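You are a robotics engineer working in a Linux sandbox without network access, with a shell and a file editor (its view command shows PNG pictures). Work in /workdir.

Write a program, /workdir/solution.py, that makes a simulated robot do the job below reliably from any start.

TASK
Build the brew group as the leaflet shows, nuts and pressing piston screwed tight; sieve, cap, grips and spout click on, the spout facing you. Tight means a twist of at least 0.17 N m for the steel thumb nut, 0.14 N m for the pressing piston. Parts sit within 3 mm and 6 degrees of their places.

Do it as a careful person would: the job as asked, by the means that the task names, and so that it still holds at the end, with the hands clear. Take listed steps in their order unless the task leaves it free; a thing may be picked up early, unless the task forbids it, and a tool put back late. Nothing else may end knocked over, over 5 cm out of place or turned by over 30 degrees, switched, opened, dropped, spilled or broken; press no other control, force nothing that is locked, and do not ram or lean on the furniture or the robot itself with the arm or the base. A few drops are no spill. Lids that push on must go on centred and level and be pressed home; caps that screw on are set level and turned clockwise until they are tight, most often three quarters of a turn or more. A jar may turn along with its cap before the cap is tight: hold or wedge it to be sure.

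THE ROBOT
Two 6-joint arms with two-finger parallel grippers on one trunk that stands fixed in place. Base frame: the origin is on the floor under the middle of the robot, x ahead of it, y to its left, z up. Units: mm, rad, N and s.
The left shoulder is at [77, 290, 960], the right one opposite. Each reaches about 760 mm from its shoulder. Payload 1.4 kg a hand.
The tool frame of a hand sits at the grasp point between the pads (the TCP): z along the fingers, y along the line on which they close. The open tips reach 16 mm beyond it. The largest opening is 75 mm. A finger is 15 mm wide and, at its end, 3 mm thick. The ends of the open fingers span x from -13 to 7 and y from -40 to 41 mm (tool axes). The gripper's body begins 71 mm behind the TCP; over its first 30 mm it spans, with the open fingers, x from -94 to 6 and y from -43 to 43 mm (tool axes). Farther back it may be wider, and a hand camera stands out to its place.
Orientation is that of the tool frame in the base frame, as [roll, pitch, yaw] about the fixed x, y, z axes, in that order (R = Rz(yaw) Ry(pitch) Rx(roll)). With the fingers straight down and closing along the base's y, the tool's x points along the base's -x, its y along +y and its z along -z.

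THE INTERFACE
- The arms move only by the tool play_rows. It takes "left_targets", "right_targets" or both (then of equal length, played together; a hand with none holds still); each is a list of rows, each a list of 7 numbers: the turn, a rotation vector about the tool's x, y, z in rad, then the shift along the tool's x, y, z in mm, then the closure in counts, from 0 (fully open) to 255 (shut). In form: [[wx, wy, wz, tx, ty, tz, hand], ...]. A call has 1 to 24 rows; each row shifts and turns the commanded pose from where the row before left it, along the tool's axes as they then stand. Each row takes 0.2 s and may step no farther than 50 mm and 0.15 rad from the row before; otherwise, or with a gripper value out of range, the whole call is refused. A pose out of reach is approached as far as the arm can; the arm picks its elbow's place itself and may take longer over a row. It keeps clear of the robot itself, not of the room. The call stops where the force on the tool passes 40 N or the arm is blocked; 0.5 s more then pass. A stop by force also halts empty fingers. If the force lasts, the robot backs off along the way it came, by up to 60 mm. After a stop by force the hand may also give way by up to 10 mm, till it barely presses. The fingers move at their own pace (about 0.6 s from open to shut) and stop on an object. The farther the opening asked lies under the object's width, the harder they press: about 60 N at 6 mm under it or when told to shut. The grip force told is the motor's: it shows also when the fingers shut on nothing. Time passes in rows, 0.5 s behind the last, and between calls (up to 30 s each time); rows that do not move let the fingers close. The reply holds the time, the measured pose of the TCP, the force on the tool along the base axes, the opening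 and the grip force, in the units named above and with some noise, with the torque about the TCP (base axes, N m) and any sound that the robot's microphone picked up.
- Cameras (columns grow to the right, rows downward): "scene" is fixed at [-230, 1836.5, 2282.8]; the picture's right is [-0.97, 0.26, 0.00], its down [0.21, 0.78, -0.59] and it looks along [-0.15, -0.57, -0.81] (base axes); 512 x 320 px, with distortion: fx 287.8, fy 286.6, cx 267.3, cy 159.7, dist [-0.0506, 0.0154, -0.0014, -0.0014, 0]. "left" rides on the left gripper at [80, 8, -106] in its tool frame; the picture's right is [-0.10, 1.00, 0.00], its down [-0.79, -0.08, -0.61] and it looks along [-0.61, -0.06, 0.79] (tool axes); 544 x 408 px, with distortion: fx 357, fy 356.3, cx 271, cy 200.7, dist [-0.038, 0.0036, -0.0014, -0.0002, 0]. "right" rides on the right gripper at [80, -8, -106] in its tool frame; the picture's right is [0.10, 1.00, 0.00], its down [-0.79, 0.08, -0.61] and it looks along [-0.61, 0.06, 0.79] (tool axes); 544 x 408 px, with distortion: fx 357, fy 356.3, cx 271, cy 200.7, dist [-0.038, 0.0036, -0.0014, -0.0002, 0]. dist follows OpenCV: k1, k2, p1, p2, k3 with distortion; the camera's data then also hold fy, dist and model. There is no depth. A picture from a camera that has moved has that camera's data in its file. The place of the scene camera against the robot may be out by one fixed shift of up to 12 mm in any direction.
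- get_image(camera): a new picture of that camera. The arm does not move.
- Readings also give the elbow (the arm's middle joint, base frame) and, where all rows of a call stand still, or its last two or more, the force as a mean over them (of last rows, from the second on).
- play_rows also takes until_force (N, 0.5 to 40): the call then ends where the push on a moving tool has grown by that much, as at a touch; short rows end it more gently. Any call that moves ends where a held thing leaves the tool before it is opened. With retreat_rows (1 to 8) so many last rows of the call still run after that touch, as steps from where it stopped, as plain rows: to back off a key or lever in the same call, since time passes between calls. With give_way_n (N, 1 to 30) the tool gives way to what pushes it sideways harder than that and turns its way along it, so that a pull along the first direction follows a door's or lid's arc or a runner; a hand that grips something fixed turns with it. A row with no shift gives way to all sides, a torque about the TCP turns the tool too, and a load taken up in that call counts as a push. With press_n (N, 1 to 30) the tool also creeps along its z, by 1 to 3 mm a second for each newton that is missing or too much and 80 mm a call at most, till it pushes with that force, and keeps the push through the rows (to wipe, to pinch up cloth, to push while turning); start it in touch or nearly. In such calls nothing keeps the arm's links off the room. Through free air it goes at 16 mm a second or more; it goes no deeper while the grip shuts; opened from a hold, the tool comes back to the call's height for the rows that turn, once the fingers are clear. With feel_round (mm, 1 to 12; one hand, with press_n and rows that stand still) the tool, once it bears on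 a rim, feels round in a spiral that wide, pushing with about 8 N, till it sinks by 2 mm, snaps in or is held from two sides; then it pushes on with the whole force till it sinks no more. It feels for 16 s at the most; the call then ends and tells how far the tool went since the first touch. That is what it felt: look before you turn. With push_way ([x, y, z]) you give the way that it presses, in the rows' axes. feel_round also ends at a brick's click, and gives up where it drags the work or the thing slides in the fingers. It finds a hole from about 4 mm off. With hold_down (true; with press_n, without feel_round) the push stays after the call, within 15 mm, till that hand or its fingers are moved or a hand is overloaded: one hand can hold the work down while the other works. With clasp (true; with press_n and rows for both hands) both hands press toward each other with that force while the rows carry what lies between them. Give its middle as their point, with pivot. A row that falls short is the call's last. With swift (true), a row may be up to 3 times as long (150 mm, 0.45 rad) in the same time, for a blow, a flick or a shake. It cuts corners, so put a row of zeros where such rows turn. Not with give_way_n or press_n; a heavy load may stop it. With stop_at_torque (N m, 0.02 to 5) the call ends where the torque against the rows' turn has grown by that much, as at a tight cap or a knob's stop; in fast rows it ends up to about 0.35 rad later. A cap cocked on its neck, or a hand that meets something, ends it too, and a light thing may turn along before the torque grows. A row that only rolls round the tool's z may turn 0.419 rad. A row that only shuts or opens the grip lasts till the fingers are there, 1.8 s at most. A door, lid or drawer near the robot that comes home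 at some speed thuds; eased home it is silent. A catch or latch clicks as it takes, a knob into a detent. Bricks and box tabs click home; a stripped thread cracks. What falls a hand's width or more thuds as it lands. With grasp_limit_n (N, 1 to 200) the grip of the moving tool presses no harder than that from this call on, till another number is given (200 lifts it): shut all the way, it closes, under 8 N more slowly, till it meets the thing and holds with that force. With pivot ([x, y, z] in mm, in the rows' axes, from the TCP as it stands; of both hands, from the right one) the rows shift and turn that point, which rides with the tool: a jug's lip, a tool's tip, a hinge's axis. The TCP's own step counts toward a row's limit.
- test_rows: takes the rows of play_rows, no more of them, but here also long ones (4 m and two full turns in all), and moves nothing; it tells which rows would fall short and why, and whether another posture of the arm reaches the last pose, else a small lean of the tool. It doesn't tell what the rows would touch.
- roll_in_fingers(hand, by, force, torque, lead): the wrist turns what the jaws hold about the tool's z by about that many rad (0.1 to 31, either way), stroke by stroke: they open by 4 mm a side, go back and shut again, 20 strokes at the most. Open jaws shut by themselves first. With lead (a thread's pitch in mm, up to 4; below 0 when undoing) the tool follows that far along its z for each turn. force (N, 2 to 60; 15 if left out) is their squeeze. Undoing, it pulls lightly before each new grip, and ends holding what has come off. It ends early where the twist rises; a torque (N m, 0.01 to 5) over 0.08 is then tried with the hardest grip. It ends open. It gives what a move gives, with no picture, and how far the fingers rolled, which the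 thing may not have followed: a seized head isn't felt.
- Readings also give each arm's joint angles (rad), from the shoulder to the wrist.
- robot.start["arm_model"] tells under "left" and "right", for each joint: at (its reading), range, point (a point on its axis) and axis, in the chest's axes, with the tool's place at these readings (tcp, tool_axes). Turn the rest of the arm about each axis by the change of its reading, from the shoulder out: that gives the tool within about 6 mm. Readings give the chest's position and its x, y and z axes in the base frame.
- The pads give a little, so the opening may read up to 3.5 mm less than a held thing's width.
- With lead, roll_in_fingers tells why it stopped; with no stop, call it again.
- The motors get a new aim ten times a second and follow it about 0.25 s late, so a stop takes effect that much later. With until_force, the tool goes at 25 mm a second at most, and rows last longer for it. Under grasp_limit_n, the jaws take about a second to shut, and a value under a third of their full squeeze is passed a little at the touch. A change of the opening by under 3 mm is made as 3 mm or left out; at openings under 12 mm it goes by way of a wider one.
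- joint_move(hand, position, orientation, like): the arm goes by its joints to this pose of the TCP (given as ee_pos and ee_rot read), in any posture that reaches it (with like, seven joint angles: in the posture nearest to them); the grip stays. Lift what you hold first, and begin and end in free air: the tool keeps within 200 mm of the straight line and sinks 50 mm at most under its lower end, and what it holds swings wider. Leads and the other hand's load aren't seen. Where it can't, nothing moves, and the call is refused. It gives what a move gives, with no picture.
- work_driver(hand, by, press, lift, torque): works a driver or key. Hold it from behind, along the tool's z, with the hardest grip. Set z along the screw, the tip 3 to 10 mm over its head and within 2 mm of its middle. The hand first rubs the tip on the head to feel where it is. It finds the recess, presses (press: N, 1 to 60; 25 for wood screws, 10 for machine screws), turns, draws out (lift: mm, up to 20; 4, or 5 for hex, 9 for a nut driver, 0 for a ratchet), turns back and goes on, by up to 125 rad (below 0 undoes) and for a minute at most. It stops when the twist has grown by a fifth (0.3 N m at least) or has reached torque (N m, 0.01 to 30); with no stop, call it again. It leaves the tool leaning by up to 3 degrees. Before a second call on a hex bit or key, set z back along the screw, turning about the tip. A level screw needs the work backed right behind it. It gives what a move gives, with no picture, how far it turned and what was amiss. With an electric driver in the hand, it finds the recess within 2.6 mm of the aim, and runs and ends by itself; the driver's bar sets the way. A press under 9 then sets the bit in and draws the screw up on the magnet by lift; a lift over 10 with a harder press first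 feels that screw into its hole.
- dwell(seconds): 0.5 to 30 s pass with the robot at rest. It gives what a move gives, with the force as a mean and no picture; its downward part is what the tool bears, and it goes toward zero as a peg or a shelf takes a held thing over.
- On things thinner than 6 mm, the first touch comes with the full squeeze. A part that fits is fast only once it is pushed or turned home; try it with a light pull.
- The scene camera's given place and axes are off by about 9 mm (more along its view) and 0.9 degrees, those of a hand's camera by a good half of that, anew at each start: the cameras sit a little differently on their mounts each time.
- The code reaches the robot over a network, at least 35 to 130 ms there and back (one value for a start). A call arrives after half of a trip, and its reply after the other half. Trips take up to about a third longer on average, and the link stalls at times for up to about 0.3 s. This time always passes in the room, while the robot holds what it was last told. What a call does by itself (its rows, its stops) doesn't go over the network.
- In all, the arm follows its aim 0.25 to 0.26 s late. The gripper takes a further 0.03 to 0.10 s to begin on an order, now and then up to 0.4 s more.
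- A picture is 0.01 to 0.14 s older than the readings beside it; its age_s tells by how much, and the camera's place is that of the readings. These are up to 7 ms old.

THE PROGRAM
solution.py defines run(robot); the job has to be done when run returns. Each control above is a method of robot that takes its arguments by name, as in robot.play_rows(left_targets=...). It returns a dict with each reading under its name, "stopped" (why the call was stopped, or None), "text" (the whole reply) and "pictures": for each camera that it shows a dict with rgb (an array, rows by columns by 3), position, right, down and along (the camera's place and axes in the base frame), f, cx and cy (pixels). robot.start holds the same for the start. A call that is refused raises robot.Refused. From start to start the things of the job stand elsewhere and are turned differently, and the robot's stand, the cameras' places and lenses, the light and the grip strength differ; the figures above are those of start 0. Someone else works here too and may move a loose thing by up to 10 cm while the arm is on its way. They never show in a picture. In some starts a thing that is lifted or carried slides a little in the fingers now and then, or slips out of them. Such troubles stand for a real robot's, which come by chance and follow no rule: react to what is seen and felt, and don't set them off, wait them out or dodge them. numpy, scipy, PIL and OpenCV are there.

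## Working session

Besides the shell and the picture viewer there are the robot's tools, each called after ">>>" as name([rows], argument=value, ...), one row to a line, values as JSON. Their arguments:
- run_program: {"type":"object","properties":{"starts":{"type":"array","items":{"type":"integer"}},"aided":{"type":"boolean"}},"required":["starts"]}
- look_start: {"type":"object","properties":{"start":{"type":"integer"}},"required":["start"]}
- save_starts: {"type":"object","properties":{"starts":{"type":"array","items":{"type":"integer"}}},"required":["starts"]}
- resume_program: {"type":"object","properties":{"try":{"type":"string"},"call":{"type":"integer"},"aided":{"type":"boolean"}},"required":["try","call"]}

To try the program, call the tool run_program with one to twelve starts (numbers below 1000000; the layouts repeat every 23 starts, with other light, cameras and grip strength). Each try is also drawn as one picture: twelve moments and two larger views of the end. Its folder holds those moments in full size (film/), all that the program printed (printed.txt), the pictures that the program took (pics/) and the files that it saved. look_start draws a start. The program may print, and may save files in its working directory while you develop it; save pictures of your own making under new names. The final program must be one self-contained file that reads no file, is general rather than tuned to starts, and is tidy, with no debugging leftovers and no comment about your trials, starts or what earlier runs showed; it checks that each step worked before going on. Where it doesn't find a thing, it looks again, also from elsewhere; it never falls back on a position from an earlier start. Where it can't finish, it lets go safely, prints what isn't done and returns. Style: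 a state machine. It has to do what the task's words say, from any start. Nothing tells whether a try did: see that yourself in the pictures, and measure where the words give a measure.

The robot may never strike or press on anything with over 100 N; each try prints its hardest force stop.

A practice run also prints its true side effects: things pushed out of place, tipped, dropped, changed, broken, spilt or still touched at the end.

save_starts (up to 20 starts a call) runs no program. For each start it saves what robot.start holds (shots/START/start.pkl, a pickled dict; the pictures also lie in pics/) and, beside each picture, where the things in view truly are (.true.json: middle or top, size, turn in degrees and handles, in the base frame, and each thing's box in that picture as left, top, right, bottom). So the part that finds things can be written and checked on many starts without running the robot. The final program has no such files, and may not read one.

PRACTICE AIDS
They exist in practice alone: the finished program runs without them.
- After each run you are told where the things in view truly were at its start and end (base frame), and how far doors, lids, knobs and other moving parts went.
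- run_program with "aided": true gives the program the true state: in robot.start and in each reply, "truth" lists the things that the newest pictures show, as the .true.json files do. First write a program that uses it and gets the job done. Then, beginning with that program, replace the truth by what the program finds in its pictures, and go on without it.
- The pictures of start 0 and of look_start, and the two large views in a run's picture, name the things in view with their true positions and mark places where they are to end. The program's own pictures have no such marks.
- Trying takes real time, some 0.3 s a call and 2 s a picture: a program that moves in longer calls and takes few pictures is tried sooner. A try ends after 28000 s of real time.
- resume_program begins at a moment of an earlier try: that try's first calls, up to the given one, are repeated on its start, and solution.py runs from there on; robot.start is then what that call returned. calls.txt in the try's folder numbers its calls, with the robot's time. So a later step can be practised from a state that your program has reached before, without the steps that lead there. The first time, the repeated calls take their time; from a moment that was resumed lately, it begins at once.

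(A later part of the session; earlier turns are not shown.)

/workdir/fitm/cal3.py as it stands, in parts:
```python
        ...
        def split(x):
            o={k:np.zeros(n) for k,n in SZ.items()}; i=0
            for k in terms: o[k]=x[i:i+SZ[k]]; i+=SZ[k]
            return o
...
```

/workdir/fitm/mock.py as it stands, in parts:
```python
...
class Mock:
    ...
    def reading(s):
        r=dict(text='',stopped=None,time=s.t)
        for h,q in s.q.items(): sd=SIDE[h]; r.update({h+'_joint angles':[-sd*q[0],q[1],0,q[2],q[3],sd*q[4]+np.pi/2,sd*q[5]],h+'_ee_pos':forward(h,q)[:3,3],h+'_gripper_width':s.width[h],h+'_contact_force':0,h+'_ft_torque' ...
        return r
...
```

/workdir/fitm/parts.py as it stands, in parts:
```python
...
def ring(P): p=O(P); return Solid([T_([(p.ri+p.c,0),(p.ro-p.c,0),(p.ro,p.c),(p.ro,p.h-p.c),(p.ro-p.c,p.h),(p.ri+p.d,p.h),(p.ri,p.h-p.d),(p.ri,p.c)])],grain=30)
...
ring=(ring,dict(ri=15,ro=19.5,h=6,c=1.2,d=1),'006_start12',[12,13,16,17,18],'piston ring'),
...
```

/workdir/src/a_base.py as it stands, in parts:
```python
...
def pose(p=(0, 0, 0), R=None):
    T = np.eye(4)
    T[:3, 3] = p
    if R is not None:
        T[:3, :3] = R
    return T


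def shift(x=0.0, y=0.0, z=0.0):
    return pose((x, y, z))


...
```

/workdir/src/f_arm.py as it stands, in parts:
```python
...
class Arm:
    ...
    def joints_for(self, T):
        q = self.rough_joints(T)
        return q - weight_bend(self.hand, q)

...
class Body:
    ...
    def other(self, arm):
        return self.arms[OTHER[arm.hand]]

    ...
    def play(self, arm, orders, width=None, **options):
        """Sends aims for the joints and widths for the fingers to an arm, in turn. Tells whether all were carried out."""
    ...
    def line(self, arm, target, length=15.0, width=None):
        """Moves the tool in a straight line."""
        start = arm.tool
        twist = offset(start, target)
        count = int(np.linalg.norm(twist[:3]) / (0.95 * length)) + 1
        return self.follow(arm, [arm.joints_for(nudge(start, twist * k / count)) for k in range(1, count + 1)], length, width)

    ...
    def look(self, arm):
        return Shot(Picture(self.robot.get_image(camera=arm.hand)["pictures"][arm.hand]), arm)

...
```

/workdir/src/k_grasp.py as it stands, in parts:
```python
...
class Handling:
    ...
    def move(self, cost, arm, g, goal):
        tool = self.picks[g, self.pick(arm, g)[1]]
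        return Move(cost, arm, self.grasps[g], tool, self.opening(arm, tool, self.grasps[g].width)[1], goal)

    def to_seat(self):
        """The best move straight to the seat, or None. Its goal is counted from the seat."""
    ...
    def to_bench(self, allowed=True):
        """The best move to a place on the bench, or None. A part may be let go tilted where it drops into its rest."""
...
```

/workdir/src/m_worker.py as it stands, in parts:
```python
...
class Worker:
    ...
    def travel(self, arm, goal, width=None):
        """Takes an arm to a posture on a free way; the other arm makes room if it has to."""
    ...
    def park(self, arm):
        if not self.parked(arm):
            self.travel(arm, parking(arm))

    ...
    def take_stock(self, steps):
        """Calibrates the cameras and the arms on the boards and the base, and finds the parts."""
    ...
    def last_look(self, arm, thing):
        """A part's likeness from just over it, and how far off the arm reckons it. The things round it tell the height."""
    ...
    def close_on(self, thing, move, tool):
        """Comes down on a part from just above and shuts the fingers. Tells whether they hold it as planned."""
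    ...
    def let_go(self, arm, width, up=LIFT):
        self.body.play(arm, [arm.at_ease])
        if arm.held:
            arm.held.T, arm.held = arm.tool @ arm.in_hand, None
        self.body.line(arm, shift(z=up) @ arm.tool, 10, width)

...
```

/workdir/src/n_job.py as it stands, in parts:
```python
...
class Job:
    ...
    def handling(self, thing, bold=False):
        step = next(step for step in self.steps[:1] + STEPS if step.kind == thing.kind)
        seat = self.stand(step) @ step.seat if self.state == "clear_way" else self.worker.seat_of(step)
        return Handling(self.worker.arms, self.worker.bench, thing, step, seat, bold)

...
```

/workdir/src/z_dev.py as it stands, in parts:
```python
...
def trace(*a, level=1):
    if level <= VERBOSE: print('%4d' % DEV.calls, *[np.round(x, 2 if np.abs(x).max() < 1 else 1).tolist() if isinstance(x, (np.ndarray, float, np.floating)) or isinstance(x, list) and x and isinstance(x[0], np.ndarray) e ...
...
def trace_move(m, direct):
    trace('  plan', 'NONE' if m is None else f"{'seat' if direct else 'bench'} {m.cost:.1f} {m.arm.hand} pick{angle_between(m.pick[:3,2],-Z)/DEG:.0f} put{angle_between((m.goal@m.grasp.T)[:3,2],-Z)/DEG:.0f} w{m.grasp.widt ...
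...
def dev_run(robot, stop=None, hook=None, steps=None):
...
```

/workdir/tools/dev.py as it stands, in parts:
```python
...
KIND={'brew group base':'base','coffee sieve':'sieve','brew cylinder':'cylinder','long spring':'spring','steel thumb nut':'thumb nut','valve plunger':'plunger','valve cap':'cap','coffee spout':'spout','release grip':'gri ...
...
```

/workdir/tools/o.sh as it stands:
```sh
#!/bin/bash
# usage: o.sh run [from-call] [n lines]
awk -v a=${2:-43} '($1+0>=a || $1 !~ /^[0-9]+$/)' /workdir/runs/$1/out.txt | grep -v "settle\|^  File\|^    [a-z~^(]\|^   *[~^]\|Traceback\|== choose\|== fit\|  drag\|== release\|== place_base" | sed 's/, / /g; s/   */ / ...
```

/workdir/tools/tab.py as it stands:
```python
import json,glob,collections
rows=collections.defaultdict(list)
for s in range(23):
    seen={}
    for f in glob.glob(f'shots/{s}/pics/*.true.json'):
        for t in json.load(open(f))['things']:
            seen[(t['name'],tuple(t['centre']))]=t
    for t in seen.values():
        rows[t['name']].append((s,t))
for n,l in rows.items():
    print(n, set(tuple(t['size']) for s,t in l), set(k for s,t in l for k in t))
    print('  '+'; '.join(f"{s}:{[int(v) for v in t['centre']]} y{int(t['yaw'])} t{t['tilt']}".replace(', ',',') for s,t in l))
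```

```bash
cd /workdir; tools/o.sh 025_start13 70 400 | grep -v "found base\|== done\|== present\|== check\|== insert\| over \|tighten\|misfit pressing\|stroke\| off \[.*tilt .$\|== screw\|sweep" | sed 's/cpu [0-9]* wall/w/; s/ pics.*//; s/shift \[\[.*\]\]//; s/stroke lag \[[^]]*\]/stroke/' | cut -c1-180 | head -130; tools/o.sh 025_start7 66 400 | grep -v "found [^b]" | cut -c1-150; grep drag runs/025_start7/out.txt | sed 's/, / /g' | cut -c1-120
```

```text
 74 take cap right 0.76 [-0.5 -0.44 -0.34]
 79 shut 22.8 23.9 1.2 [-0.88 0.94 0.09 0.17 -0.39 -0.1]
 84 == clear_way side frame w 504
 126 == fetch side frame w 692
 126 plan seat 1.2 left pick40 put40 w6+20 [0. 0. 0.]
 129 take side frame left 0.65 [-0.01 -0.28 -0.54]
 134 shut 5.0 5.8 0.93 [0.6 -0.8 1.1 -0.1 0.0 -0.0]
 140 scores [0.72 0.55] hand [0.09 0.34 0.35 0.17 -0.01 0.14]  mine [55.9 2.1 99.9] true [55.0 2.0 100.0] tilt 0 z [787.0 893.0]
 148 peck [-0.02 -0.56 0.86 -0.04 -0.79 -0.21]
 154 peck [1.2 -0.8 0.9 -0.2 -1.0 0.1]
 162 peck [-1.1 -0.7 0.8 -0.2 -0.6 -0.1]
 163 stir [-2.4 -2.8 0.5 -0.3 -0.3 -0.0]
 171 peck [0.46 -0.95 0.1 -0.18 -0.91 -0.06]
 178 peck [-0.83 -0.92 0.47 -0.26 -0.63 0.18]
 184 peck [-0.57 0.49 0.52 -0.15 -0.79 0.05]
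 185 stir [-1.3 0.8 -3.8 0.1 -0.9 -0.0]
 186 slid [-0.5 -0.1 1.7 -0.5 -0.1 -0.1]
 187 push 4 1 [-1.7 1.0 0.7 -0.4 0.0 -0.2]
 191 misfit side frame 0.47 [0.21 0.32 -0.15 -0.03 -0.28 -0.37] mine [56.2 0.3 67.7] true [56.0 0.0 69.0] tilt 0 z [756.0 862.0]
 191 == fetch side frame w 920
 191 plan seat 1.2 left pick40 put40 w6+20 [0. 0. 0.]
 194 take side frame left 0.89 [-0.62 -0.79 -0.17]
 200 shut 5.0 5.8 1.3 [2.7 0.1 3.7 0.7 0.3 -0.6]
 206 scores [0.61 0.62 0.6] hand [-0.48 0.6 -0.67 0.23 0.19 -0.04]  mine [-53.5 -0.7 99.5] true [-54.0 -1.1 101.0] tilt 0 z [788.0 894.0]
 214 peck [2.4 1.5 -0.1 0.1 -1.6 0.8]
 220 peck [0.7 -0.8 0.6 -0.3 -1.6 0.7]
 228 peck [3.8 3.3 0.2 -0.3 -2.8 0.8]
 229 stir [2.9 1.6 -0.1 -0.5 -2.6 1.1]
 237 peck [1.7 3.0 0.4 -1.3 -3.6 1.0]
 245 peck [3.1 2.6 0.9 -2.4 -4.6 2.1]
 253 peck [1.5 2.3 0.2 -0.4 -2.7 0.7]
 254 stir [1.3 1.8 -0.2 -0.4 -2.8 0.8]
 260 scores [0.6 0.63 0.62] hand [0.7 1.2 -0.3 -0.0 -0.3 0.1]  mine [-54.9 -2.0 99.7] true [-56.0 -1.0 101.0] tilt 1 z [788.0 894.0]
 268 peck [3.5 1.7 -0.3 -0.4 -2.3 1.1]
 276 peck [2.9 3.1 0.1 -1.1 -3.3 1.1]
 284 peck [2.9 2.8 0.5 -2.4 -4.3 2.5]
 285 stir [0.5 0.8 -0.9 -2.4 -3.7 2.8]
 293 peck [3.2 0.1 1.1 -3.4 -4.8 3.3]
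 301 peck [3.4 2.0 -0.4 0.1 -2.1 0.9]
 309 peck [4.1 2.4 -0.1 -0.4 -3.3 1.0]
 310 stir [2.7 1.9 -0.5 -0.3 -2.9 1.1]
 316 scores [0.61 0.6 0.61] hand [-0.0 -1.1 0.3 -0.0 -0.0 0.0]  mine [-55.5 -0.5 99.0] true [-56.0 -1.0 101.0] tilt 0 z [787.0 894.0]
 324 peck [3.4 2.0 -0.4 0.1 -2.0 0.2]
 332 peck [2.3 3.6 -0.4 -0.2 -2.2 0.7]
 340 peck [0.9 1.6 0.2 -1.1 -2.6 0.9]
 341 stir [-1.0 0.8 -1.1 -1.1 -2.2 1.2]
 349 peck [4.0 1.7 0.7 -2.6 -4.1 2.4]
 357 peck [5.0 1.2 1.2 -3.2 -5.0 2.6]
 365 peck [3.7 3.0 -0.1 -0.2 -3.2 1.1]
 366 stir [4.1 3.4 -0.2 -0.0 -3.1 1.2]
 367 == recover side frame w 1622
 378 SKIP
 378 == fetch head plate w 1667
 382 plan seat 3.6 right pick37 put40 w58+17 [0. 0. 0.]
 385 take head plate right 0.6 [-0.94 0.56 0.98]
 391 shut 56.0 58 0.35 [0.95 0.31 0.28 0.87 0.32 -0.35]
 397 scores [0.68 0.73 0.55] hand [-0.3 -1.1 -1.9 -0.6 -0.8 0.1]  mine [0.4 0.4 150.5] true [0.0 0.0 152.0] tilt 1 z [883.0 900.0]
 400 peck [-2.2 -0.1 0.0 -1.2 -0.1 0.1]
 404 peck [-0.5 0.3 -1.8 -1.1 -0.8 -0.1]
 405 stir [-0.6 -1.5 -9.7 -1.5 -1.7 0.1]
 406 slid [0.5 1.6 -0.3 0.4 -0.2 0.1]
 410 anew head plate 0.6 [1.2 5.2 -8.1 1.0 -6.2 0.4]
 410 misfit head plate 0.6 [0.4 0.8 -7.9 -0.3 -7.9 0.0] mine [-0.6 0.8 119.8] true [-1.0 1.0 121.0] tilt 8 z [844.0 879.0]
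 414 anew head plate 0.66 [-3.0 -0.7 -7.0 2.4 -6.7 0.9]
 414 misfit head plate 0.66 [0.3 0.8 -8.1 0.3 -7.8 -0.1] mine [-0.6 0.8 119.6] true [-1.0 1.0 121.0] tilt 8 z [844.0 879.0]
 414 == regrip head plate w 1796
 417 shut 56.2 58 0.54 [0.72 0.08 -0.09 0.15 -0.06 0.06]
 421 anew head plate 0.68 [0.5 -0.3 -6.8 -0.8 -6.0 -0.5]
 421 misfit head plate 0.67 [0.4 0.8 -8.3 -0.0 -8.1 -0.2] mine [-0.6 0.8 119.4] true [-1.0 1.0 121.0] tilt 8 z [844.0 879.0]
 425 anew head plate 0.54 [-1.6 -0.3 -4.9 0.6 -4.7 0.3]
 425 misfit head plate 0.54 [0.6 0.9 -8.4 -0.1 -8.0 -0.4] mine [-0.4 0.9 119.3] true [-1.0 1.0 121.0] tilt 8 z [844.0 879.0]
 425 == regrip head plate w 1833
 428 shut 56.2 58 0.66 [0.39 0.56 -0.04 -0.06 0.05 -0.22]
 432 misfit head plate 0.2 [-0.6 -1.0 -1.3 -0.7 -2.0 -0.1] mine [-0.8 -0.9 126.4] true [-1.0 1.0 121.0] tilt 8 z [843.0 879.0]
 436 anew head plate 0.55 [-0.1 -1.1 -7.3 1.4 -5.9 0.3]
 436 misfit head plate 0.55 [3.9 0.8 -8.0 0.4 -7.2 -1.0] mine [3.1 0.7 119.7] true [-1.0 1.0 121.0] tilt 8 z [843.0 879.0]
 436 == regrip head plate w 1873
 439 shut 56.0 58 0.88 [0.88 -0.87 0.35 0.12 0.06 -0.35]
 443 anew head plate 0.29 [0.2 2.1 -4.9 1.1 -0.7 -3.6]
 443 misfit head plate 0.29 [-0.4 2.8 -6.0 1.6 -2.8 -4.0] mine [-0.7 2.6 121.7] true [-1.0 0.0 121.0] tilt 8 z [843.0 879.0]
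 447 anew head plate 0.6 [-3.4 -0.3 -6.2 1.4 -6.2 -0.0]
 447 misfit head plate 0.62 [0.3 0.3 -8.4 -0.4 -8.1 -0.8] mine [-0.7 0.4 119.2] true [-1.0 0.0 121.0] tilt 8 z [843.0 879.0]
 447 == fetch pressing piston w 1906
 451 plan seat 0.2 right pick10 put10 w28+20 [0. 0. 0.]
 454 take pressing piston right 0.58 [-0.36 -0.09 0.39]
 458 shut 26.8 27.8 1.1 [0.41 -0.46 -0.98 -0.38 0.72 0.22]
 464 scores [0.67 0.65 0.66 0.44] hand [0.57 0.75 0.07 0.04 -0.67 0.0]  mine [-1.0 0.4 156.5] true [0.0 0.0 157.0] tilt 0 z [867.0 927.0]
 467 peck [0.4 -1.2 -1.2 0.4 -0.6 -0.2]
 468 stir [0.8 -0.1 -8.6 1.0 -1.1 -0.2]
 469 run on 9 lag [-6.5 -34.0 2.6 22.2 -1.0 -21.8] off [0.6 -1.3 7.9 0.7 -0.3 -0.8] 0.11
 473 anew pressing piston 0.67 [3.3 -0.3 -6.3 7.3 0.5 1.1]
 478 anew pressing piston 0.66 [2.6 1.9 -6.9 6.6 -1.9 -5.0]
 478 == regrip pressing piston w 2013
 484 shut 26.8 27.8 1.0 [-1.3 -0.0 -0.8 0.5 0.5 -0.4]
 485 run on 10 lag [-7.4 -14.5 16.5 -14.1 19.7 -32.6] off [-0.9 -1.2 -3.8 -0.4 -0.6 -1.4] 0.22
 493 == regrip pressing piston w 2059
 496 shut 27.0 27.8 1.2 [0.8 -0.88 0.08 0.18 -0.03 0.19]
 497 run on 10 lag [-11.1 -4.0 19.9 -18.3 32.9 -33.9] off [-1.7 -1.3 -8.8 -0.8 -1.4 -1.6] 0.23
 506 == regrip pressing piston w 2103
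 510 shut 26.4 27.8 1.1 [-0.74 0.82 0.52 -0.07 0.12 -0.19]
 511 run on 10 lag [-12.4 5.8 15.2 -17.8 18.0 -32.3] off [-1.7 -1.6 -11.5 -1.1 -1.6 -1.6] 0.22
 519 == fetch plunger w 2145
 523 plan bench 1.6 right pick30 put30 w12+20 [504. -0. 740.]
 526 take plunger right 0.61 [-1.2 -0.3 1.2]
 531 shut 10.4 11.8 0.08 [0.09 -0.05 0.16 -0.18 0.77 0.24]
 536 == fetch plunger w 2201
 542 plan seat 1.4 left pick20 put20 w12+20 [0. 0. 0.]
 546 take plunger left 0.51 [-0.05 -0.63 0.09]
 552 shut 10.4 11.8 1.5 [2.9 -1.2 1.8 0.2 1.5 -0.2]
 558 scores [0.54 0.57 0.67 0.65 0.57] hand [-0.3 1.7 -0.2 0.5 0.5 0.0]  mine [-6.5 -2.4 178.8] true [-7.1 -2.9 179.0] tilt 1 z [904.0 934.0]
 563 peck [0.2 -1.0 1.5 0.5 0.5 0.7]
 566 peck [0.06 0.51 0.91 0.81 0.51 0.73]
 570 peck [0.46 -0.86 0.93 0.57 0.22 0.73]
 571 stir [0.3 0.5 -5.3 1.3 0.2 0.7]
 572 slid [0.6 -0.1 6.5 -0.6 -0.2 -0.0]
 573 push 4 1 [0.4 -0.1 6.8 -0.6 -0.1 -0.0]
 574 push 9 2.5 [-2.1 -0.3 3.7 -0.4 -0.1 -0.4]
 575 push 20 3 [-1.1 0.5 0.2 0.2 -0.2 -0.2]
 579 misfit plunger 0.63 [0.6 -0.2 -0.3 -1.1 -5.9 0.1] mine [-5.8 -0.3 152.0] true [-6.0 0.1 152.0] tilt 9 z [876.0 909.0]
 583 misfit plunger 0.54 [-0.4 0.0 -0.3 0.2 -4.1 0.1] mine [-6.3 -0.1 152.0] true [-6.0 0.1 153.0] tilt 9 z [876.0 909.0]
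 583 == fetch cap w 2361
 587 plan seat 1.5 right pick0 put0 w24+20 [0. 0. 0.]
 590 take cap right 0.77 [-0.52 -0.83 -0.22]
 593 shut 22.8 23.9 0.79 [-1.2 -0.1 -0.5 -0.1 -0.1 0.1]
 599 scores [0.64 0.7 0.59 0.66 0.49 0.61] hand [0.07 -0.44 -0.16 -0.2 -0.06 0.03]  mine [-2.9 1.3 184.0] true [-3.0 1.1 184.0] tilt 0 z [912.0 936.0]
 606 peck [0.9 2.2 -0.1 1.6 0.9 -0.2]
 613 peck [0.2 0.6 -4.1 1.0 1.2 -0.2]
 614 push 13.2 0 [1.0 -0.3 -0.5 0.6 1.4 -0.2]
 615 push 22 0 [1.5 0.1 -1.5 0.7 1.6 -0.2]
 617 push 28.6 2 [0.9 3.5 -2.2 0.8 1.6 0.1]
 69 == clear_way side frame cpu 95 wall 415 pics 28 t 164 rss 271
 76 take grip left 0.74 [0.4 -1.3 -0.7]
 81 shut 29.3 30 1.1 [1.1 0.6 0.2 0.1 0.3 -0.1]
 87 == clear_way side frame cpu 99 wall 524 pics 31 t 237 rss 274
 90 found base 0.59 [511.0 105.0 810.0] yaw 5 lean 0 off [3.6 0.6 -0.2] true yaw 5.0 tilt 0
 100 found base 0.64 [482.0 60.0 810.0] yaw -24 lean 0 off [2.4 2.0 -0.2] true yaw -24.0 tilt 0
 109 found base 0.62 [423.0 76.0 810.0] yaw -34 lean 0 off [4.2 3.9 -0.1] true yaw -33.0 tilt 0
 118 found base 0.33 [410.0 158.0 810.0] yaw -59 lean 0 off [4.1 6.9 -4.1] true yaw -59.0 tilt 2
 121 found base 0.31 [408.0 155.0 810.0] yaw -59 lean 0 off [2.3 3.8 -4.3] true yaw -59.0 tilt 2
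 123 found base 0.35 [409.0 153.0 810.0] yaw -59 lean 0 off [2.6 2.3 -4.0] true yaw -59.0 tilt 2
Trouble: the base was not found.
 123 == recover side frame cpu 132 wall 723 pics 37 t 342 rss 274
 127 found base 0.4 [410.0 151.0 810.0] yaw -59 lean 0 off [4.1 0.5 -4.1] true yaw -59.0 tilt 2
 129 found base 0.37 [409.0 153.0 810.0] yaw -59 lean 0 off [3.4 1.9 -4.0] true yaw -59.0 tilt 2
 132 found base 0.36 [409.0 153.0 810.0] yaw -59 lean 0 off [3.3 2.2 -4.0] true yaw -59.0 tilt 2
Trouble: the base was not found.
 132 == recover side frame cpu 160 wall 811 pics 40 t 388 rss 274
 136 found base 0.4 [410.0 152.0 810.0] yaw -59 lean 0 off [4.0 1.0 -4.2] true yaw -59.0 tilt 2
 138 found base 0.36 [409.0 153.0 810.0] yaw -59 lean 0 off [3.5 2.0 -4.2] true yaw -59.0 tilt 2
 141 found base 0.36 [409.0 153.0 810.0] yaw -59 lean 0 off [3.3 2.1 -4.0] true yaw -59.0 tilt 2
Trouble: the base was not found.
 141 == recover side frame cpu 189 wall 894 pics 43 t 435 rss 274
  95   drag right [-21.0 -36.4 0.0] [-9.7 -35.4 0.0] [501.5 78.5] -8.3 8.3
  96   drag right [-36.4 -21.0 0.0] [-23.5 -29.1 -0.0] [480.1 57.7] -20.6 9.7
 104   drag right [-40.6 10.9 0.0] [-33.5 13.9 0.0] [449.2 74.4] -24.8 10.9
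 105   drag right [-42.0 0.0 0.0] [-33.2 -1.7 -0.0] [418.0 76.4] -31.0 12.7
 113   drag right [0.0 42.0 0.0] [-12.2 73.3 0.0] [403.1 140.3] -51.1 6.4
 114   drag right [14.7 8.5 0.0] [17.1 14.9 0.0] [415.5 151.9] -59.5 5.4
```

```bash
cd /workdir; cat solution.py tools/devrun.py; grep -h "misfit \(cyl\|spring\|sieve\)" runs/02*/out.txt | cut -c1-120 | head; python3 tools/tab.py 2>/dev/null | grep -i "board" | head -30 | cut -c1-140; cat > exp/ring.py <<'E'
def ring_hook(job):
    s = int(os.getcwd().split('start')[-1]); w = job.worker; b = w.body
    w.take_stock(STEPS)
    for kind, force in {4: [('piston ring', 4), ('sieve', 200)], 16: [('piston ring', 10), ('sieve', 200)], 10: [('piston ring', 2), ('sieve', 200)], 5: [('piston ring', 25), ('sieve', 200)]}[s]:
      try:
        thing = [t for t in w.loose if t.kind == kind][0]; SQUEEZE[kind] = force
        job.state = 'clear_way'; h = job.handling(thing); move = h.to_seat() or h.to_bench(); trace_move(move, True); arm = move.arm
        w.park(b.other(arm)); w.travel(arm, arm.joints_for(shift(z=LIFT) @ move.pick), move.opening)
        score, miss = w.last_look(arm, thing); tool = pose(miss) @ move.pick
        b.line(arm, shift(z=16) @ tool)
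        trace('force', force, w.close_on(thing, move, tool)); arm.held = None
        start = arm.tool
        for z in (0, 0, 3, 6, 9, 13, 25, 45):
            b.line(arm, shift(z=z) @ start, 3) if z else b.play(arm, [arm.aim] * 5)
            shot = b.look(arm); t = [t for t in DEV.truth if KIND.get(t['name'], t['name']) == kind][0]
            cv2.imwrite('r%04d.png' % DEV.calls, b.robot._r.get_image(camera=arm.hand)['pictures'][arm.hand]['rgb'][::-1, ::-1, ::-1]) if z in (0, 6, 13) and kind != 'sieve' else 0
            trace(kind, z, 'up', (arm.tool - start)[:3, 3], 'w', arm.width, b.reading[arm.hand + '_grasp_force'], t['centre'], t['tilt'], t.get('size'))
        b.line(arm, shift(z=-1) @ start, 5); w.let_go(arm, 55)
      except Trouble as e: trace(e)
E
cat > solution.py <<'E'
exec(open('/workdir/tools/devrun.py').read())
exec(open('/workdir/exp/ring.py').read())
def run(robot):
    DEV.limit=700
    dev_run(robot, hook=ring_hook)
E
```

```text
exec(open('/workdir/tools/devrun.py').read())
def run(robot):
    DEV.limit=2700
    A=STEPS[:4]; B1=STEPS[7:11]+STEPS[16:]; B2=STEPS[7:10]+STEPS[12:16]
    dev_run(robot, steps=lambda s: list({16:A,10:A,4:A,12:B1,7:B1,5:B2,13:B2}.get(s, STEPS)), hook=None)
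import os
os.environ['OMP_NUM_THREADS']='1'; os.environ['OPENBLAS_NUM_THREADS']='1'
exec(open('/workdir/tools/dev.py').read())
cv2.setNumThreads(1)
 163   misfit cylinder 0.67 [0.3, 0.4, 1.2] 0.2 mine [0.4, 0.4, 63.1] true [1.0, -0.1, 64.0] tilt 0 z [782.0, 826.0]
 185   misfit spring 0.61 [-0.62, -0.88, -0.29] 0.14 mine [39.4, -1.0, 88.2] true [40.0, -1.1, 91.0] tilt 0 z [802.0, 86
 218   misfit spring 0.58 [-0.7, -0.5, -1.5] 0.53 mine [-40.6, -0.8, 87.0] true [-40.1, -0.9, 91.0] tilt 0 z [802.0, 860
brew group parts board {(270.0, 290.0, 30.0)} {'box', 'centre', 'tilt', 'yaw', 'name', 'foot_top_z', 'size'}
brew group fittings board {(270.0, 290.0, 17.0)} {'centre', 'tilt', 'yaw', 'name', 'foot_top_z', 'size'}
```

>>> run_program(starts=[4,16,10,5], aided=true)

```text
start 4: the program ran to its end; ended at 254 s after 123 calls; force stops 0; side effects: none; picture: runs/026_start4/film.png
truly, at the start (base frame, mm): brew group base middle [500.0, 126.0, 810.0], turned 166.0 degrees; ejector piston middle [336.0, 258.0, 770.0], turned 15.0 degrees; locking pin middle [381.0, 345.0, 755.0], turned -92.0 degrees; piston ring middle [373.0, 410.0, 758.0], turned -92.0 degrees; brew cylinder middle [484.0, 310.0, 770.0], turned -78.0 degrees; long spring middle [463.0, 402.0, 777.0], turned -92.0 degrees; side frame middle [567.0, 394.0, 801.0], turned -92.0 degrees; long spring middle [464.0, 462.0, 777.0], turned -92.0 degrees; side frame middle [565.0, 304.0, 801.0], turned -92.0 degrees; head plate middle [583.0, -81.0, 761.0], turned 178.0 degrees; valve plunger middle [406.0, -239.0, 763.0], turned 42.0 degrees; coffee sieve middle [375.0, 480.0, 758.0], turned -92.0 degrees; steel thumb nut middle [481.0, -109.0, 755.0], turned -90.0 degrees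; steel thumb nut middle [494.0, -170.0, 755.0], turned 0.0 degrees; valve cap middle [432.0, -184.0, 760.0], turned 27.0 degrees; release grip middle [363.0, -199.0, 755.0], turned 11.0 degrees
truly, at the end (base frame, mm): brew group base middle [500.0, 126.0, 810.0], turned 166.0 degrees; ejector piston middle [336.0, 258.0, 770.0], turned 15.0 degrees; piston ring middle [355.0, 417.0, 757.0], turned -94.0 degrees; brew cylinder middle [484.0, 310.0, 770.0], turned -78.0 degrees; long spring middle [463.0, 402.0, 777.0], turned -92.0 degrees; side frame middle [567.0, 394.0, 801.0], turned -92.0 degrees; long spring middle [465.0, 462.0, 777.0], turned -92.0 degrees; side frame middle [565.0, 304.0, 801.0], turned -92.0 degrees; head plate middle [583.0, -81.0, 761.0], turned 178.0 degrees; valve plunger middle [406.0, -239.0, 763.0], turned 42.0 degrees; coffee sieve middle [375.0, 479.0, 758.0], turned -92.0 degrees; steel thumb nut middle [481.0, -109.0, 755.0], turned -90.0 degrees; steel thumb nut middle [494.0, -170.0, 755.0], turned 0.0 degrees; pressing piston middle [571.0, -270.0, 778.0], turned -109.0 degrees; valve cap middle [432.0, -184.0, 760.0], turned 27.0 degrees; coffee spout middle [500.0, -296.0, 757.0], turned -87.0 degrees

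start 16: the program ran to its end; ended at 253 s after 121 calls; force stops 0; side effects: none; picture: runs/026_start16/film.png
truly, at the start (base frame, mm): brew group base middle [489.0, -8.0, 810.0], turned -73.0 degrees; ejector piston middle [366.0, 189.0, 770.0], turned -61.0 degrees; locking pin middle [397.0, 236.0, 755.0], turned -88.0 degrees; piston ring middle [385.0, 301.0, 758.0], turned -88.0 degrees; brew cylinder middle [478.0, 203.0, 770.0], turned -88.0 degrees; long spring middle [475.0, 298.0, 777.0], turned -88.0 degrees; side frame middle [580.0, 296.0, 801.0], turned -88.0 degrees; long spring middle [473.0, 358.0, 777.0], turned -88.0 degrees; side frame middle [583.0, 207.0, 801.0], turned -88.0 degrees; head plate middle [649.0, -150.0, 755.0], turned -97.0 degrees; valve plunger middle [394.0, -144.0, 763.0], turned 57.0 degrees; coffee sieve middle [383.0, 370.0, 758.0], turned -88.0 degrees; steel thumb nut middle [532.0, -182.0, 755.0], turned 15.0 degrees; steel thumb nut middle [486.0, -194.0, 755.0], turned -39.0 degrees; pressing piston middle [474.0, -378.0, 778.0], turned -163.0 degrees; valve cap middle [334.0, -209.0, 752.0], turned -6.0 degrees
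truly, at the end (base frame, mm): brew group base middle [489.0, -8.0, 810.0], turned -73.0 degrees; ejector piston middle [366.0, 189.0, 770.0], turned -61.0 degrees; piston ring middle [380.0, 302.0, 758.0], turned -98.0 degrees; brew cylinder middle [478.0, 203.0, 770.0], turned -88.0 degrees; long spring middle [475.0, 298.0, 777.0], turned -88.0 degrees; side frame middle [580.0, 297.0, 801.0], turned -88.0 degrees; long spring middle [473.0, 358.0, 777.0], turned -88.0 degrees; side frame middle [583.0, 207.0, 801.0], turned -88.0 degrees; head plate middle [649.0, -150.0, 755.0], turned -97.0 degrees; valve plunger middle [394.0, -144.0, 763.0], turned 57.0 degrees; coffee sieve middle [382.0, 370.0, 758.0], turned -88.0 degrees; steel thumb nut middle [532.0, -182.0, 755.0], turned 15.0 degrees; steel thumb nut middle [486.0, -194.0, 755.0], turned -39.0 degrees; pressing piston middle [474.0, -378.0, 778.0], turned -163.0 degrees; valve cap middle [334.0, -209.0, 752.0], turned -6.0 degrees; coffee spout middle [655.0, -288.0, 749.0], turned 106.0 degrees

start 10: the program ran to its end; ended at 265 s after 124 calls; force stops 0; side effects: bg ring is still touched; picture: runs/026_start10/film.png
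truly, at the start (base frame, mm): brew group base middle [585.0, 3.0, 810.0], turned -78.0 degrees; ejector piston middle [391.0, 218.0, 770.0], turned -112.0 degrees; piston ring middle [357.0, 298.0, 758.0], turned -83.0 degrees; brew cylinder middle [459.0, 209.0, 770.0], turned -83.0 degrees; side frame middle [552.0, 311.0, 801.0], turned -83.0 degrees; long spring middle [440.0, 363.0, 777.0], turned -83.0 degrees; side frame middle [563.0, 221.0, 801.0], turned -83.0 degrees; head plate middle [601.0, -230.0, 763.0], turned 90.0 degrees; coffee sieve middle [349.0, 367.0, 758.0], turned -83.0 degrees; steel thumb nut middle [479.0, -224.0, 755.0], turned 33.0 degrees; steel thumb nut middle [531.0, -225.0, 755.0], turned -4.0 degrees; pressing piston middle [525.0, -305.0, 778.0], turned 91.0 degrees; valve cap middle [376.0, -230.0, 760.0], turned 80.0 degrees; coffee spout middle [426.0, -355.0, 757.0], turned 152.0 degrees; release grip middle [532.0, -384.0, 755.0], turned -66.0 degrees; release grip middle [374.0, -286.0, 755.0], turned -20.0 degrees
truly, at the end (base frame, mm): brew group base middle [585.0, 3.0, 810.0], turned -78.0 degrees; ejector piston middle [391.0, 218.0, 770.0], turned -112.0 degrees; piston ring middle [348.0, 367.0, 852.0], turned 44.0 degrees; brew cylinder middle [459.0, 209.0, 770.0], turned -83.0 degrees; long spring middle [447.0, 303.0, 777.0], turned -83.0 degrees; side frame middle [552.0, 311.0, 801.0], turned -83.0 degrees; long spring middle [440.0, 363.0, 777.0], turned -83.0 degrees; side frame middle [563.0, 221.0, 801.0], turned -83.0 degrees; head plate middle [601.0, -230.0, 763.0], turned 90.0 degrees; valve plunger middle [592.0, -352.0, 763.0], turned -90.0 degrees; coffee sieve middle [349.0, 367.0,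 758.0], turned -83.0 degrees; steel thumb nut middle [479.0, -224.0, 755.0], turned 33.0 degrees; steel thumb nut middle [531.0, -225.0, 755.0], turned -4.0 degrees; valve cap middle [376.0, -230.0, 760.0], turned 80.0 degrees; coffee spout middle [426.0, -355.0, 757.0], turned 152.0 degrees; release grip middle [532.0, -384.0, 755.0], turned -66.0 degrees

start 5: the program ran to its end; ended at 266 s after 125 calls; force stops 0; side effects: none; picture: runs/026_start5/film.png
truly, at the start (base frame, mm): brew group base middle [521.0, 151.0, 810.0], turned 50.0 degrees; ejector piston middle [357.0, 306.0, 770.0], turned -29.0 degrees; locking pin middle [319.0, 390.0, 755.0], turned -22.0 degrees; piston ring middle [336.0, 455.0, 758.0], turned -90.0 degrees; brew cylinder middle [426.0, 355.0, 770.0], turned -90.0 degrees; long spring middle [426.0, 450.0, 777.0], turned -90.0 degrees; side frame middle [531.0, 445.0, 801.0], turned -90.0 degrees; side frame middle [531.0, 355.0, 801.0], turned -90.0 degrees; head plate middle [541.0, -90.0, 763.0], turned -90.0 degrees; valve plunger middle [360.0, -64.0, 763.0], turned 105.0 degrees; steel thumb nut middle [436.0, -22.0, 755.0], turned -70.0 degrees; pressing piston middle [422.0, -231.0, 778.0], turned 161.0 degrees; valve cap middle [267.0, -75.0, 750.0], turned -167.0 degrees; coffee spout middle [308.0, -179.0, 757.0], turned 64.0 degrees; release grip middle [305.0, 19.0, 753.0], turned -4.0 degrees; release grip middle [312.0, -144.0, 755.0], turned -88.0 degrees
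truly, at the end (base frame, mm): brew group base middle [521.0, 151.0, 810.0], turned 50.0 degrees; piston ring middle [331.0, 452.0, 758.0], turned -98.0 degrees; brew cylinder middle [410.0, 345.0, 770.0], turned -95.0 degrees; long spring middle [419.0, 439.0, 777.0], turned -96.0 degrees; side frame middle [522.0, 421.0, 801.0], turned -96.0 degrees; long spring middle [425.0, 499.0, 777.0], turned -95.0 degrees; head plate middle [541.0, -90.0, 763.0], turned -90.0 degrees; coffee sieve middle [370.0, 509.0, 751.0], turned -145.0 degrees; steel thumb nut middle [456.0, -117.0, 755.0], turned -108.0 degrees; pressing piston middle [422.0, -231.0, 778.0], turned 161.0 degrees; coffee spout middle [308.0, -179.0, 757.0], turned 64.0 degrees; brew group parts board middle [431.0, 412.0, 755.0], turned -96.0 degrees; trim ring middle [531.0, 690.0, 758.0], turned -90.0 degrees; panel dial rack middle [571.0, 655.0, 749.0], turned -90.0 degrees; panel dial middle [579.0, 690.0, 756.0], turned -90.0 degrees; display bezel middle [619.0, 655.0, 753.0], turned -90.0 degrees
```

```bash
cd /workdir; for s in 4 16 10 5; do tools/o.sh 026_start$s 60 | grep -v "found" | cut -c1-140; done
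```

```text
 67 plan seat 0.0 left pick0 put0 w39+20 [0. 0. 0.]
 72 shut 38.1 39 0.62 [0.7 -0.25 0.9 -0.14 0.15 -0.17]
 72 force 4 True
 74 piston ring 0 up [0.0 0.0 0.0] w 38.1 7.0 [372.0 410.0 758.0] 0 [39.0 39.0 6.0]
 76 piston ring 0 up [0.0 0.0 0.0] w 38.1 7.2 [372.0 410.0 758.0] 0 [39.0 39.0 6.0]
 78 piston ring 3 up [0.1 0.8 3.8] w 32.2 12.0 [372.0 410.0 759.0] 6 [39.0 39.0 6.0]
 80 piston ring 6 up [0.5 0.4 6.8] w 35.6 22.7 [373.0 410.0 759.0] 7 [39.0 39.0 6.0]
 81 ! left 206.5 stopped in row 1 (left hand): the held thing left the tool; the commanded pose is now the measured one ['stopped in row 1 (
 83 piston ring 9 up [-0.2 0.7 7.4] w 13.4 0.0 [357.0 412.0 760.0] 5 [39.0 39.0 6.0]
 85 piston ring 13 up [-0.3 0.3 12.5] w 4.8 8.2 [357.0 418.0 767.0] 4 [39.0 39.0 6.0]
 87 piston ring 25 up [-0.3 -0.0 24.6] w 4.8 7.7 [358.0 418.0 780.0] 4 [39.0 39.0 6.0]
 89 piston ring 45 up [-0.3 0.1 45.0] w 4.8 8.0 [357.0 418.0 799.0] 4 [39.0 39.0 6.0]
 92 plan seat 0.1 left pick0 put0 w38+20 [0. 0. 0.]
 100 shut 36.7 37.8 0.5 [0.3 0.3 1.7 0.5 0.5 -0.3]
 100 force 200 True
 102 sieve 0 up [0.0 -0.08 -0.01] w 36.7 50.1 [374.0 480.0 758.0] 1 [38.0 38.0 7.0]
 104 sieve 0 up [0.08 -0.08 0.01] w 36.7 50.2 [374.0 480.0 758.0] 1 [38.0 38.0 7.0]
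 106 sieve 3 up [0.6 0.1 3.7] w 36.7 50.1 [376.0 481.0 763.0] 1 [38.0 38.0 7.0]
 108 sieve 6 up [-1.2 0.2 4.8] w 36.7 50.3 [374.0 480.0 764.0] 1 [38.0 38.0 7.0]
 110 sieve 9 up [0.4 0.0 9.0] w 36.7 49.9 [376.0 479.0 768.0] 1 [38.0 38.0 7.0]
 112 sieve 13 up [-0.3 -0.5 11.6] w 36.7 50.3 [375.0 479.0 770.0] 1 [38.0 38.0 7.0]
 114 sieve 25 up [-0.9 -1.3 23.0] w 36.7 49.6 [375.0 478.0 782.0] 1 [38.0 38.0 7.0]
 116 sieve 45 up [-0.6 -0.9 43.8] w 36.7 50.3 [375.0 479.0 803.0] 1 [38.0 38.0 7.0]
 69 plan seat 0.1 left pick0 put0 w39+20 [0. 0. 0.]
 74 shut 37.8 39 0.13 [0.19 -0.43 0.69 0.07 0.12 0.09]
 74 force 10 True
 76 piston ring 0 up [-0.0 0.15 0.02] w 37.8 12.6 [384.0 300.0 758.0] 1 [39.0 39.0 6.0]
 78 piston ring 0 up [-0.0 0.15 0.02] w 37.8 12.6 [384.0 300.0 758.0] 1 [39.0 39.0 6.0]
 80 piston ring 3 up [1.3 -0.9 5.6] w 24.1 0.2 [385.0 301.0 761.0] 0 [39.0 39.0 6.0]
 82 piston ring 6 up [-1.3 -0.4 6.4] w 17.5 8.6 [382.0 303.0 762.0] 0 [39.0 39.0 6.0]
 84 piston ring 9 up [-0.6 0.1 8.4] w 17.5 9.1 [382.0 303.0 764.0] 0 [39.0 39.0 6.0]
 86 piston ring 13 up [-0.6 0.2 11.7] w 17.5 9.0 [382.0 303.0 767.0] 0 [39.0 39.0 6.0]
 88 piston ring 25 up [0.3 0.2 24.8] w 17.5 8.8 [383.0 303.0 780.0] 0 [39.0 39.0 6.0]
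 90 piston ring 45 up [2.6 0.0 45.4] w 17.5 9.4 [385.0 303.0 801.0] 0 [39.0 39.0 6.0]
 93 plan seat 0.0 left pick0 put0 w38+20 [0. 0. 0.]
 98 shut 36.8 37.8 0.58 [1.1 0.4 0.9 -0.2 0.1 0.1]
 98 force 200 True
 100 sieve 0 up [-0.08 -0.08 -0.02] w 36.8 56.4 [383.0 370.0 758.0] 1 [38.0 38.0 7.0]
 102 sieve 0 up [-0.09 -0.08 -0.09] w 36.8 55.8 [383.0 370.0 758.0] 1 [38.0 38.0 7.0]
 104 sieve 3 up [-0.5 1.0 2.6] w 36.8 55.8 [383.0 370.0 762.0] 1 [38.0 38.0 7.0]
 106 sieve 6 up [-0.8 -0.2 5.1] w 36.8 55.9 [383.0 370.0 764.0] 1 [38.0 38.0 7.0]
 108 sieve 9 up [-1.2 1.0 7.8] w 36.8 56.1 [382.0 370.0 767.0] 1 [38.0 38.0 7.0]
 110 sieve 13 up [0.9 0.3 14.5] w 36.8 55.4 [384.0 371.0 774.0] 2 [38.0 38.0 7.0]
 112 sieve 25 up [-0.4 0.3 23.5] w 36.8 55.9 [383.0 370.0 782.0] 1 [38.0 38.0 7.0]
 114 sieve 45 up [2.9 0.4 45.2] w 36.8 55.5 [386.0 371.0 804.0] 2 [38.0 38.0 7.0]
 66 plan seat 0.1 left pick0 put0 w39+20 [0. 0. 0.]
 71 shut 38.0 39 0.82 [0.84 -0.38 -0.05 -0.1 0.17 -0.05]
 71 force 2 True
 73 piston ring 0 up [0.0 0.0 0.0] w 38.1 5.8 [357.0 297.0 758.0] 3 [39.0 39.0 6.0]
 75 piston ring 0 up [-0.08 0.08 -0.01] w 38.1 5.9 [357.0 297.0 758.0] 3 [39.0 39.0 6.0]
 77 piston ring 3 up [0.3 0.3 1.8] w 37.4 21.8 [357.0 298.0 758.0] 0 [39.0 39.0 6.0]
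 79 piston ring 6 up [-1.2 0.1 4.7] w 37.7 6.7 [356.0 297.0 758.0] 1 [39.0 39.0 6.0]
 81 piston ring 9 up [0.6 -0.2 8.8] w 33.2 3.6 [358.0 297.0 758.0] 1 [39.0 39.0 6.0]
 82 ! left 199.7 stopped in row 4 (left hand): the held thing left the tool; the commanded pose is now the measured one ['stopped in row 4 (
 84 piston ring 13 up [-1.4 -0.5 12.0] w 13.6 0.2 [357.0 297.0 758.0] 0 [39.0 39.0 6.0]
 86 piston ring 25 up [-1.2 -0.2 24.2] w 0.0 19.4 [357.0 297.0 758.0] 0 [39.0 39.0 6.0]
 88 piston ring 45 up [-1.4 0.4 44.4] w 0.0 19.0 [357.0 297.0 758.0] 0 [39.0 39.0 6.0]
 91 plan seat 0.1 left pick0 put0 w38+20 [0. 0. 0.]
 99 shut 0.0 37.8 7.3 [-0.3 -0.9 11.3 0.0 -1.0 0.1]
 101 force 200 False
 103 sieve 0 up [0.1 0.01 0.14] w 21.7 0.0 [349.0 367.0 758.0] 0 [38.0 38.0 7.0]
 105 sieve 0 up [0.38 0.12 0.26] w 21.7 0.1 [349.0 367.0 758.0] 0 [38.0 38.0 7.0]
 107 sieve 3 up [-0.9 0.6 4.2] w 21.7 0.0 [349.0 367.0 758.0] 0 [38.0 38.0 7.0]
 109 sieve 6 up [-2.1 -0.5 5.2] w 21.8 0.1 [349.0 367.0 758.0] 0 [38.0 38.0 7.0]
 111 sieve 9 up [-2.4 -0.8 8.1] w 21.8 0.0 [349.0 367.0 758.0] 0 [38.0 38.0 7.0]
 113 sieve 13 up [-0.5 -0.0 12.7] w 21.8 0.1 [349.0 367.0 758.0] 0 [38.0 38.0 7.0]
 115 sieve 25 up [-2.4 -1.1 24.1] w 21.8 0.0 [349.0 367.0 758.0] 0 [38.0 38.0 7.0]
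 117 sieve 45 up [-1.0 0.0 43.3] w 21.9 0.2 [349.0 367.0 758.0] 0 [38.0 38.0 7.0]
 67 plan seat 0.0 left pick1 put0 w39+20 [0. 0. 0.]
 72 shut 37.5 39 0.64 [-0.15 -0.05 0.91 -0.2 0.18 -0.41]
 72 force 25 True
 74 piston ring 0 up [0.0 0.08 0.01] w 37.5 26.9 [336.0 455.0 758.0] 1 [39.0 39.0 6.0]
 76 piston ring 0 up [-0.15 0.2 -0.0] w 37.5 26.9 [336.0 455.0 758.0] 1 [39.0 39.0 6.0]
 78 piston ring 3 up [-0.35 -0.36 0.76] w 31.8 21.4 [336.0 455.0 758.0] 1 [39.0 39.0 6.0]
 80 piston ring 6 up [-0.5 -0.2 1.8] w 32.8 32.8 [336.0 456.0 758.0] 1 [39.0 39.0 6.0]
 82 piston ring 9 up [-1.1 1.0 4.8] w 30.8 23.6 [334.0 456.0 758.0] 1 [39.0 39.0 6.0]
 84 piston ring 13 up [-0.7 0.2 6.5] w 31.8 28.9 [335.0 455.0 759.0] 1 [39.0 39.0 6.0]
 85 ! left 213.9 stopped in row 2 (left hand): the held thing left the tool; the commanded pose is now the measured one ['stopped in row 2 (
 87 piston ring 25 up [1.1 -0.7 12.2] w 0.0 2.1 [333.0 456.0 759.0] 11 [39.0 39.0 6.0]
 89 piston ring 45 up [-0.5 -0.0 43.5] w 0.0 1.5 [333.0 456.0 759.0] 11 [39.0 39.0 6.0]
 92 plan seat 0.0 left pick0 put0 w38+20 [0. 0. 0.]
 100 shut 27.5 37.8 2.9 [2.0 2.7 1.1 -0.6 0.6 0.1]
 102 force 200 False
 104 sieve 0 up [0.05 -0.09 0.58] w 58.5 0.2 [370.0 509.0 751.0] 180 [38.0 38.0 7.0]
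 106 sieve 0 up [0.1 0.07 0.88] w 58.5 0.0 [370.0 509.0 751.0] 180 [38.0 38.0 7.0]
 108 sieve 3 up [-0.9 -1.0 2.6] w 58.5 0.0 [370.0 509.0 751.0] 180 [38.0 38.0 7.0]
 110 sieve 6 up [-0.3 -0.5 4.7] w 58.5 0.1 [370.0 509.0 751.0] 180 [38.0 38.0 7.0]
 112 sieve 9 up [-0.5 -0.6 8.0] w 58.5 0.0 [370.0 509.0 751.0] 180 [38.0 38.0 7.0]
 114 sieve 13 up [-0.8 -0.7 12.4] w 58.5 0.0 [370.0 509.0 751.0] 180 [38.0 38.0 7.0]
 116 sieve 25 up [0.1 -1.2 24.2] w 58.5 0.1 [370.0 509.0 751.0] 180 [38.0 38.0 7.0]
 118 sieve 45 up [-1.6 -1.3 44.3] w 58.5 0.0 [370.0 509.0 751.0] 180 [38.0 38.0 7.0]
```

```bash
cd /workdir; python3 -c "
import cv2,glob,numpy as np
rows=[]
for s in (16,4,5):
    fs=sorted(glob.glob('runs/026_start%d/r0*.png'%s))
    rows.append(np.hstack([cv2.resize(cv2.imread(f)[120:280,170:380],None,fx=2.2,fy=2.2,interpolation=cv2.INTER_CUBIC) for f in fs]))
cv2.imwrite('pics/a.png',np.vstack(rows))"
```

```text
(no output)
```

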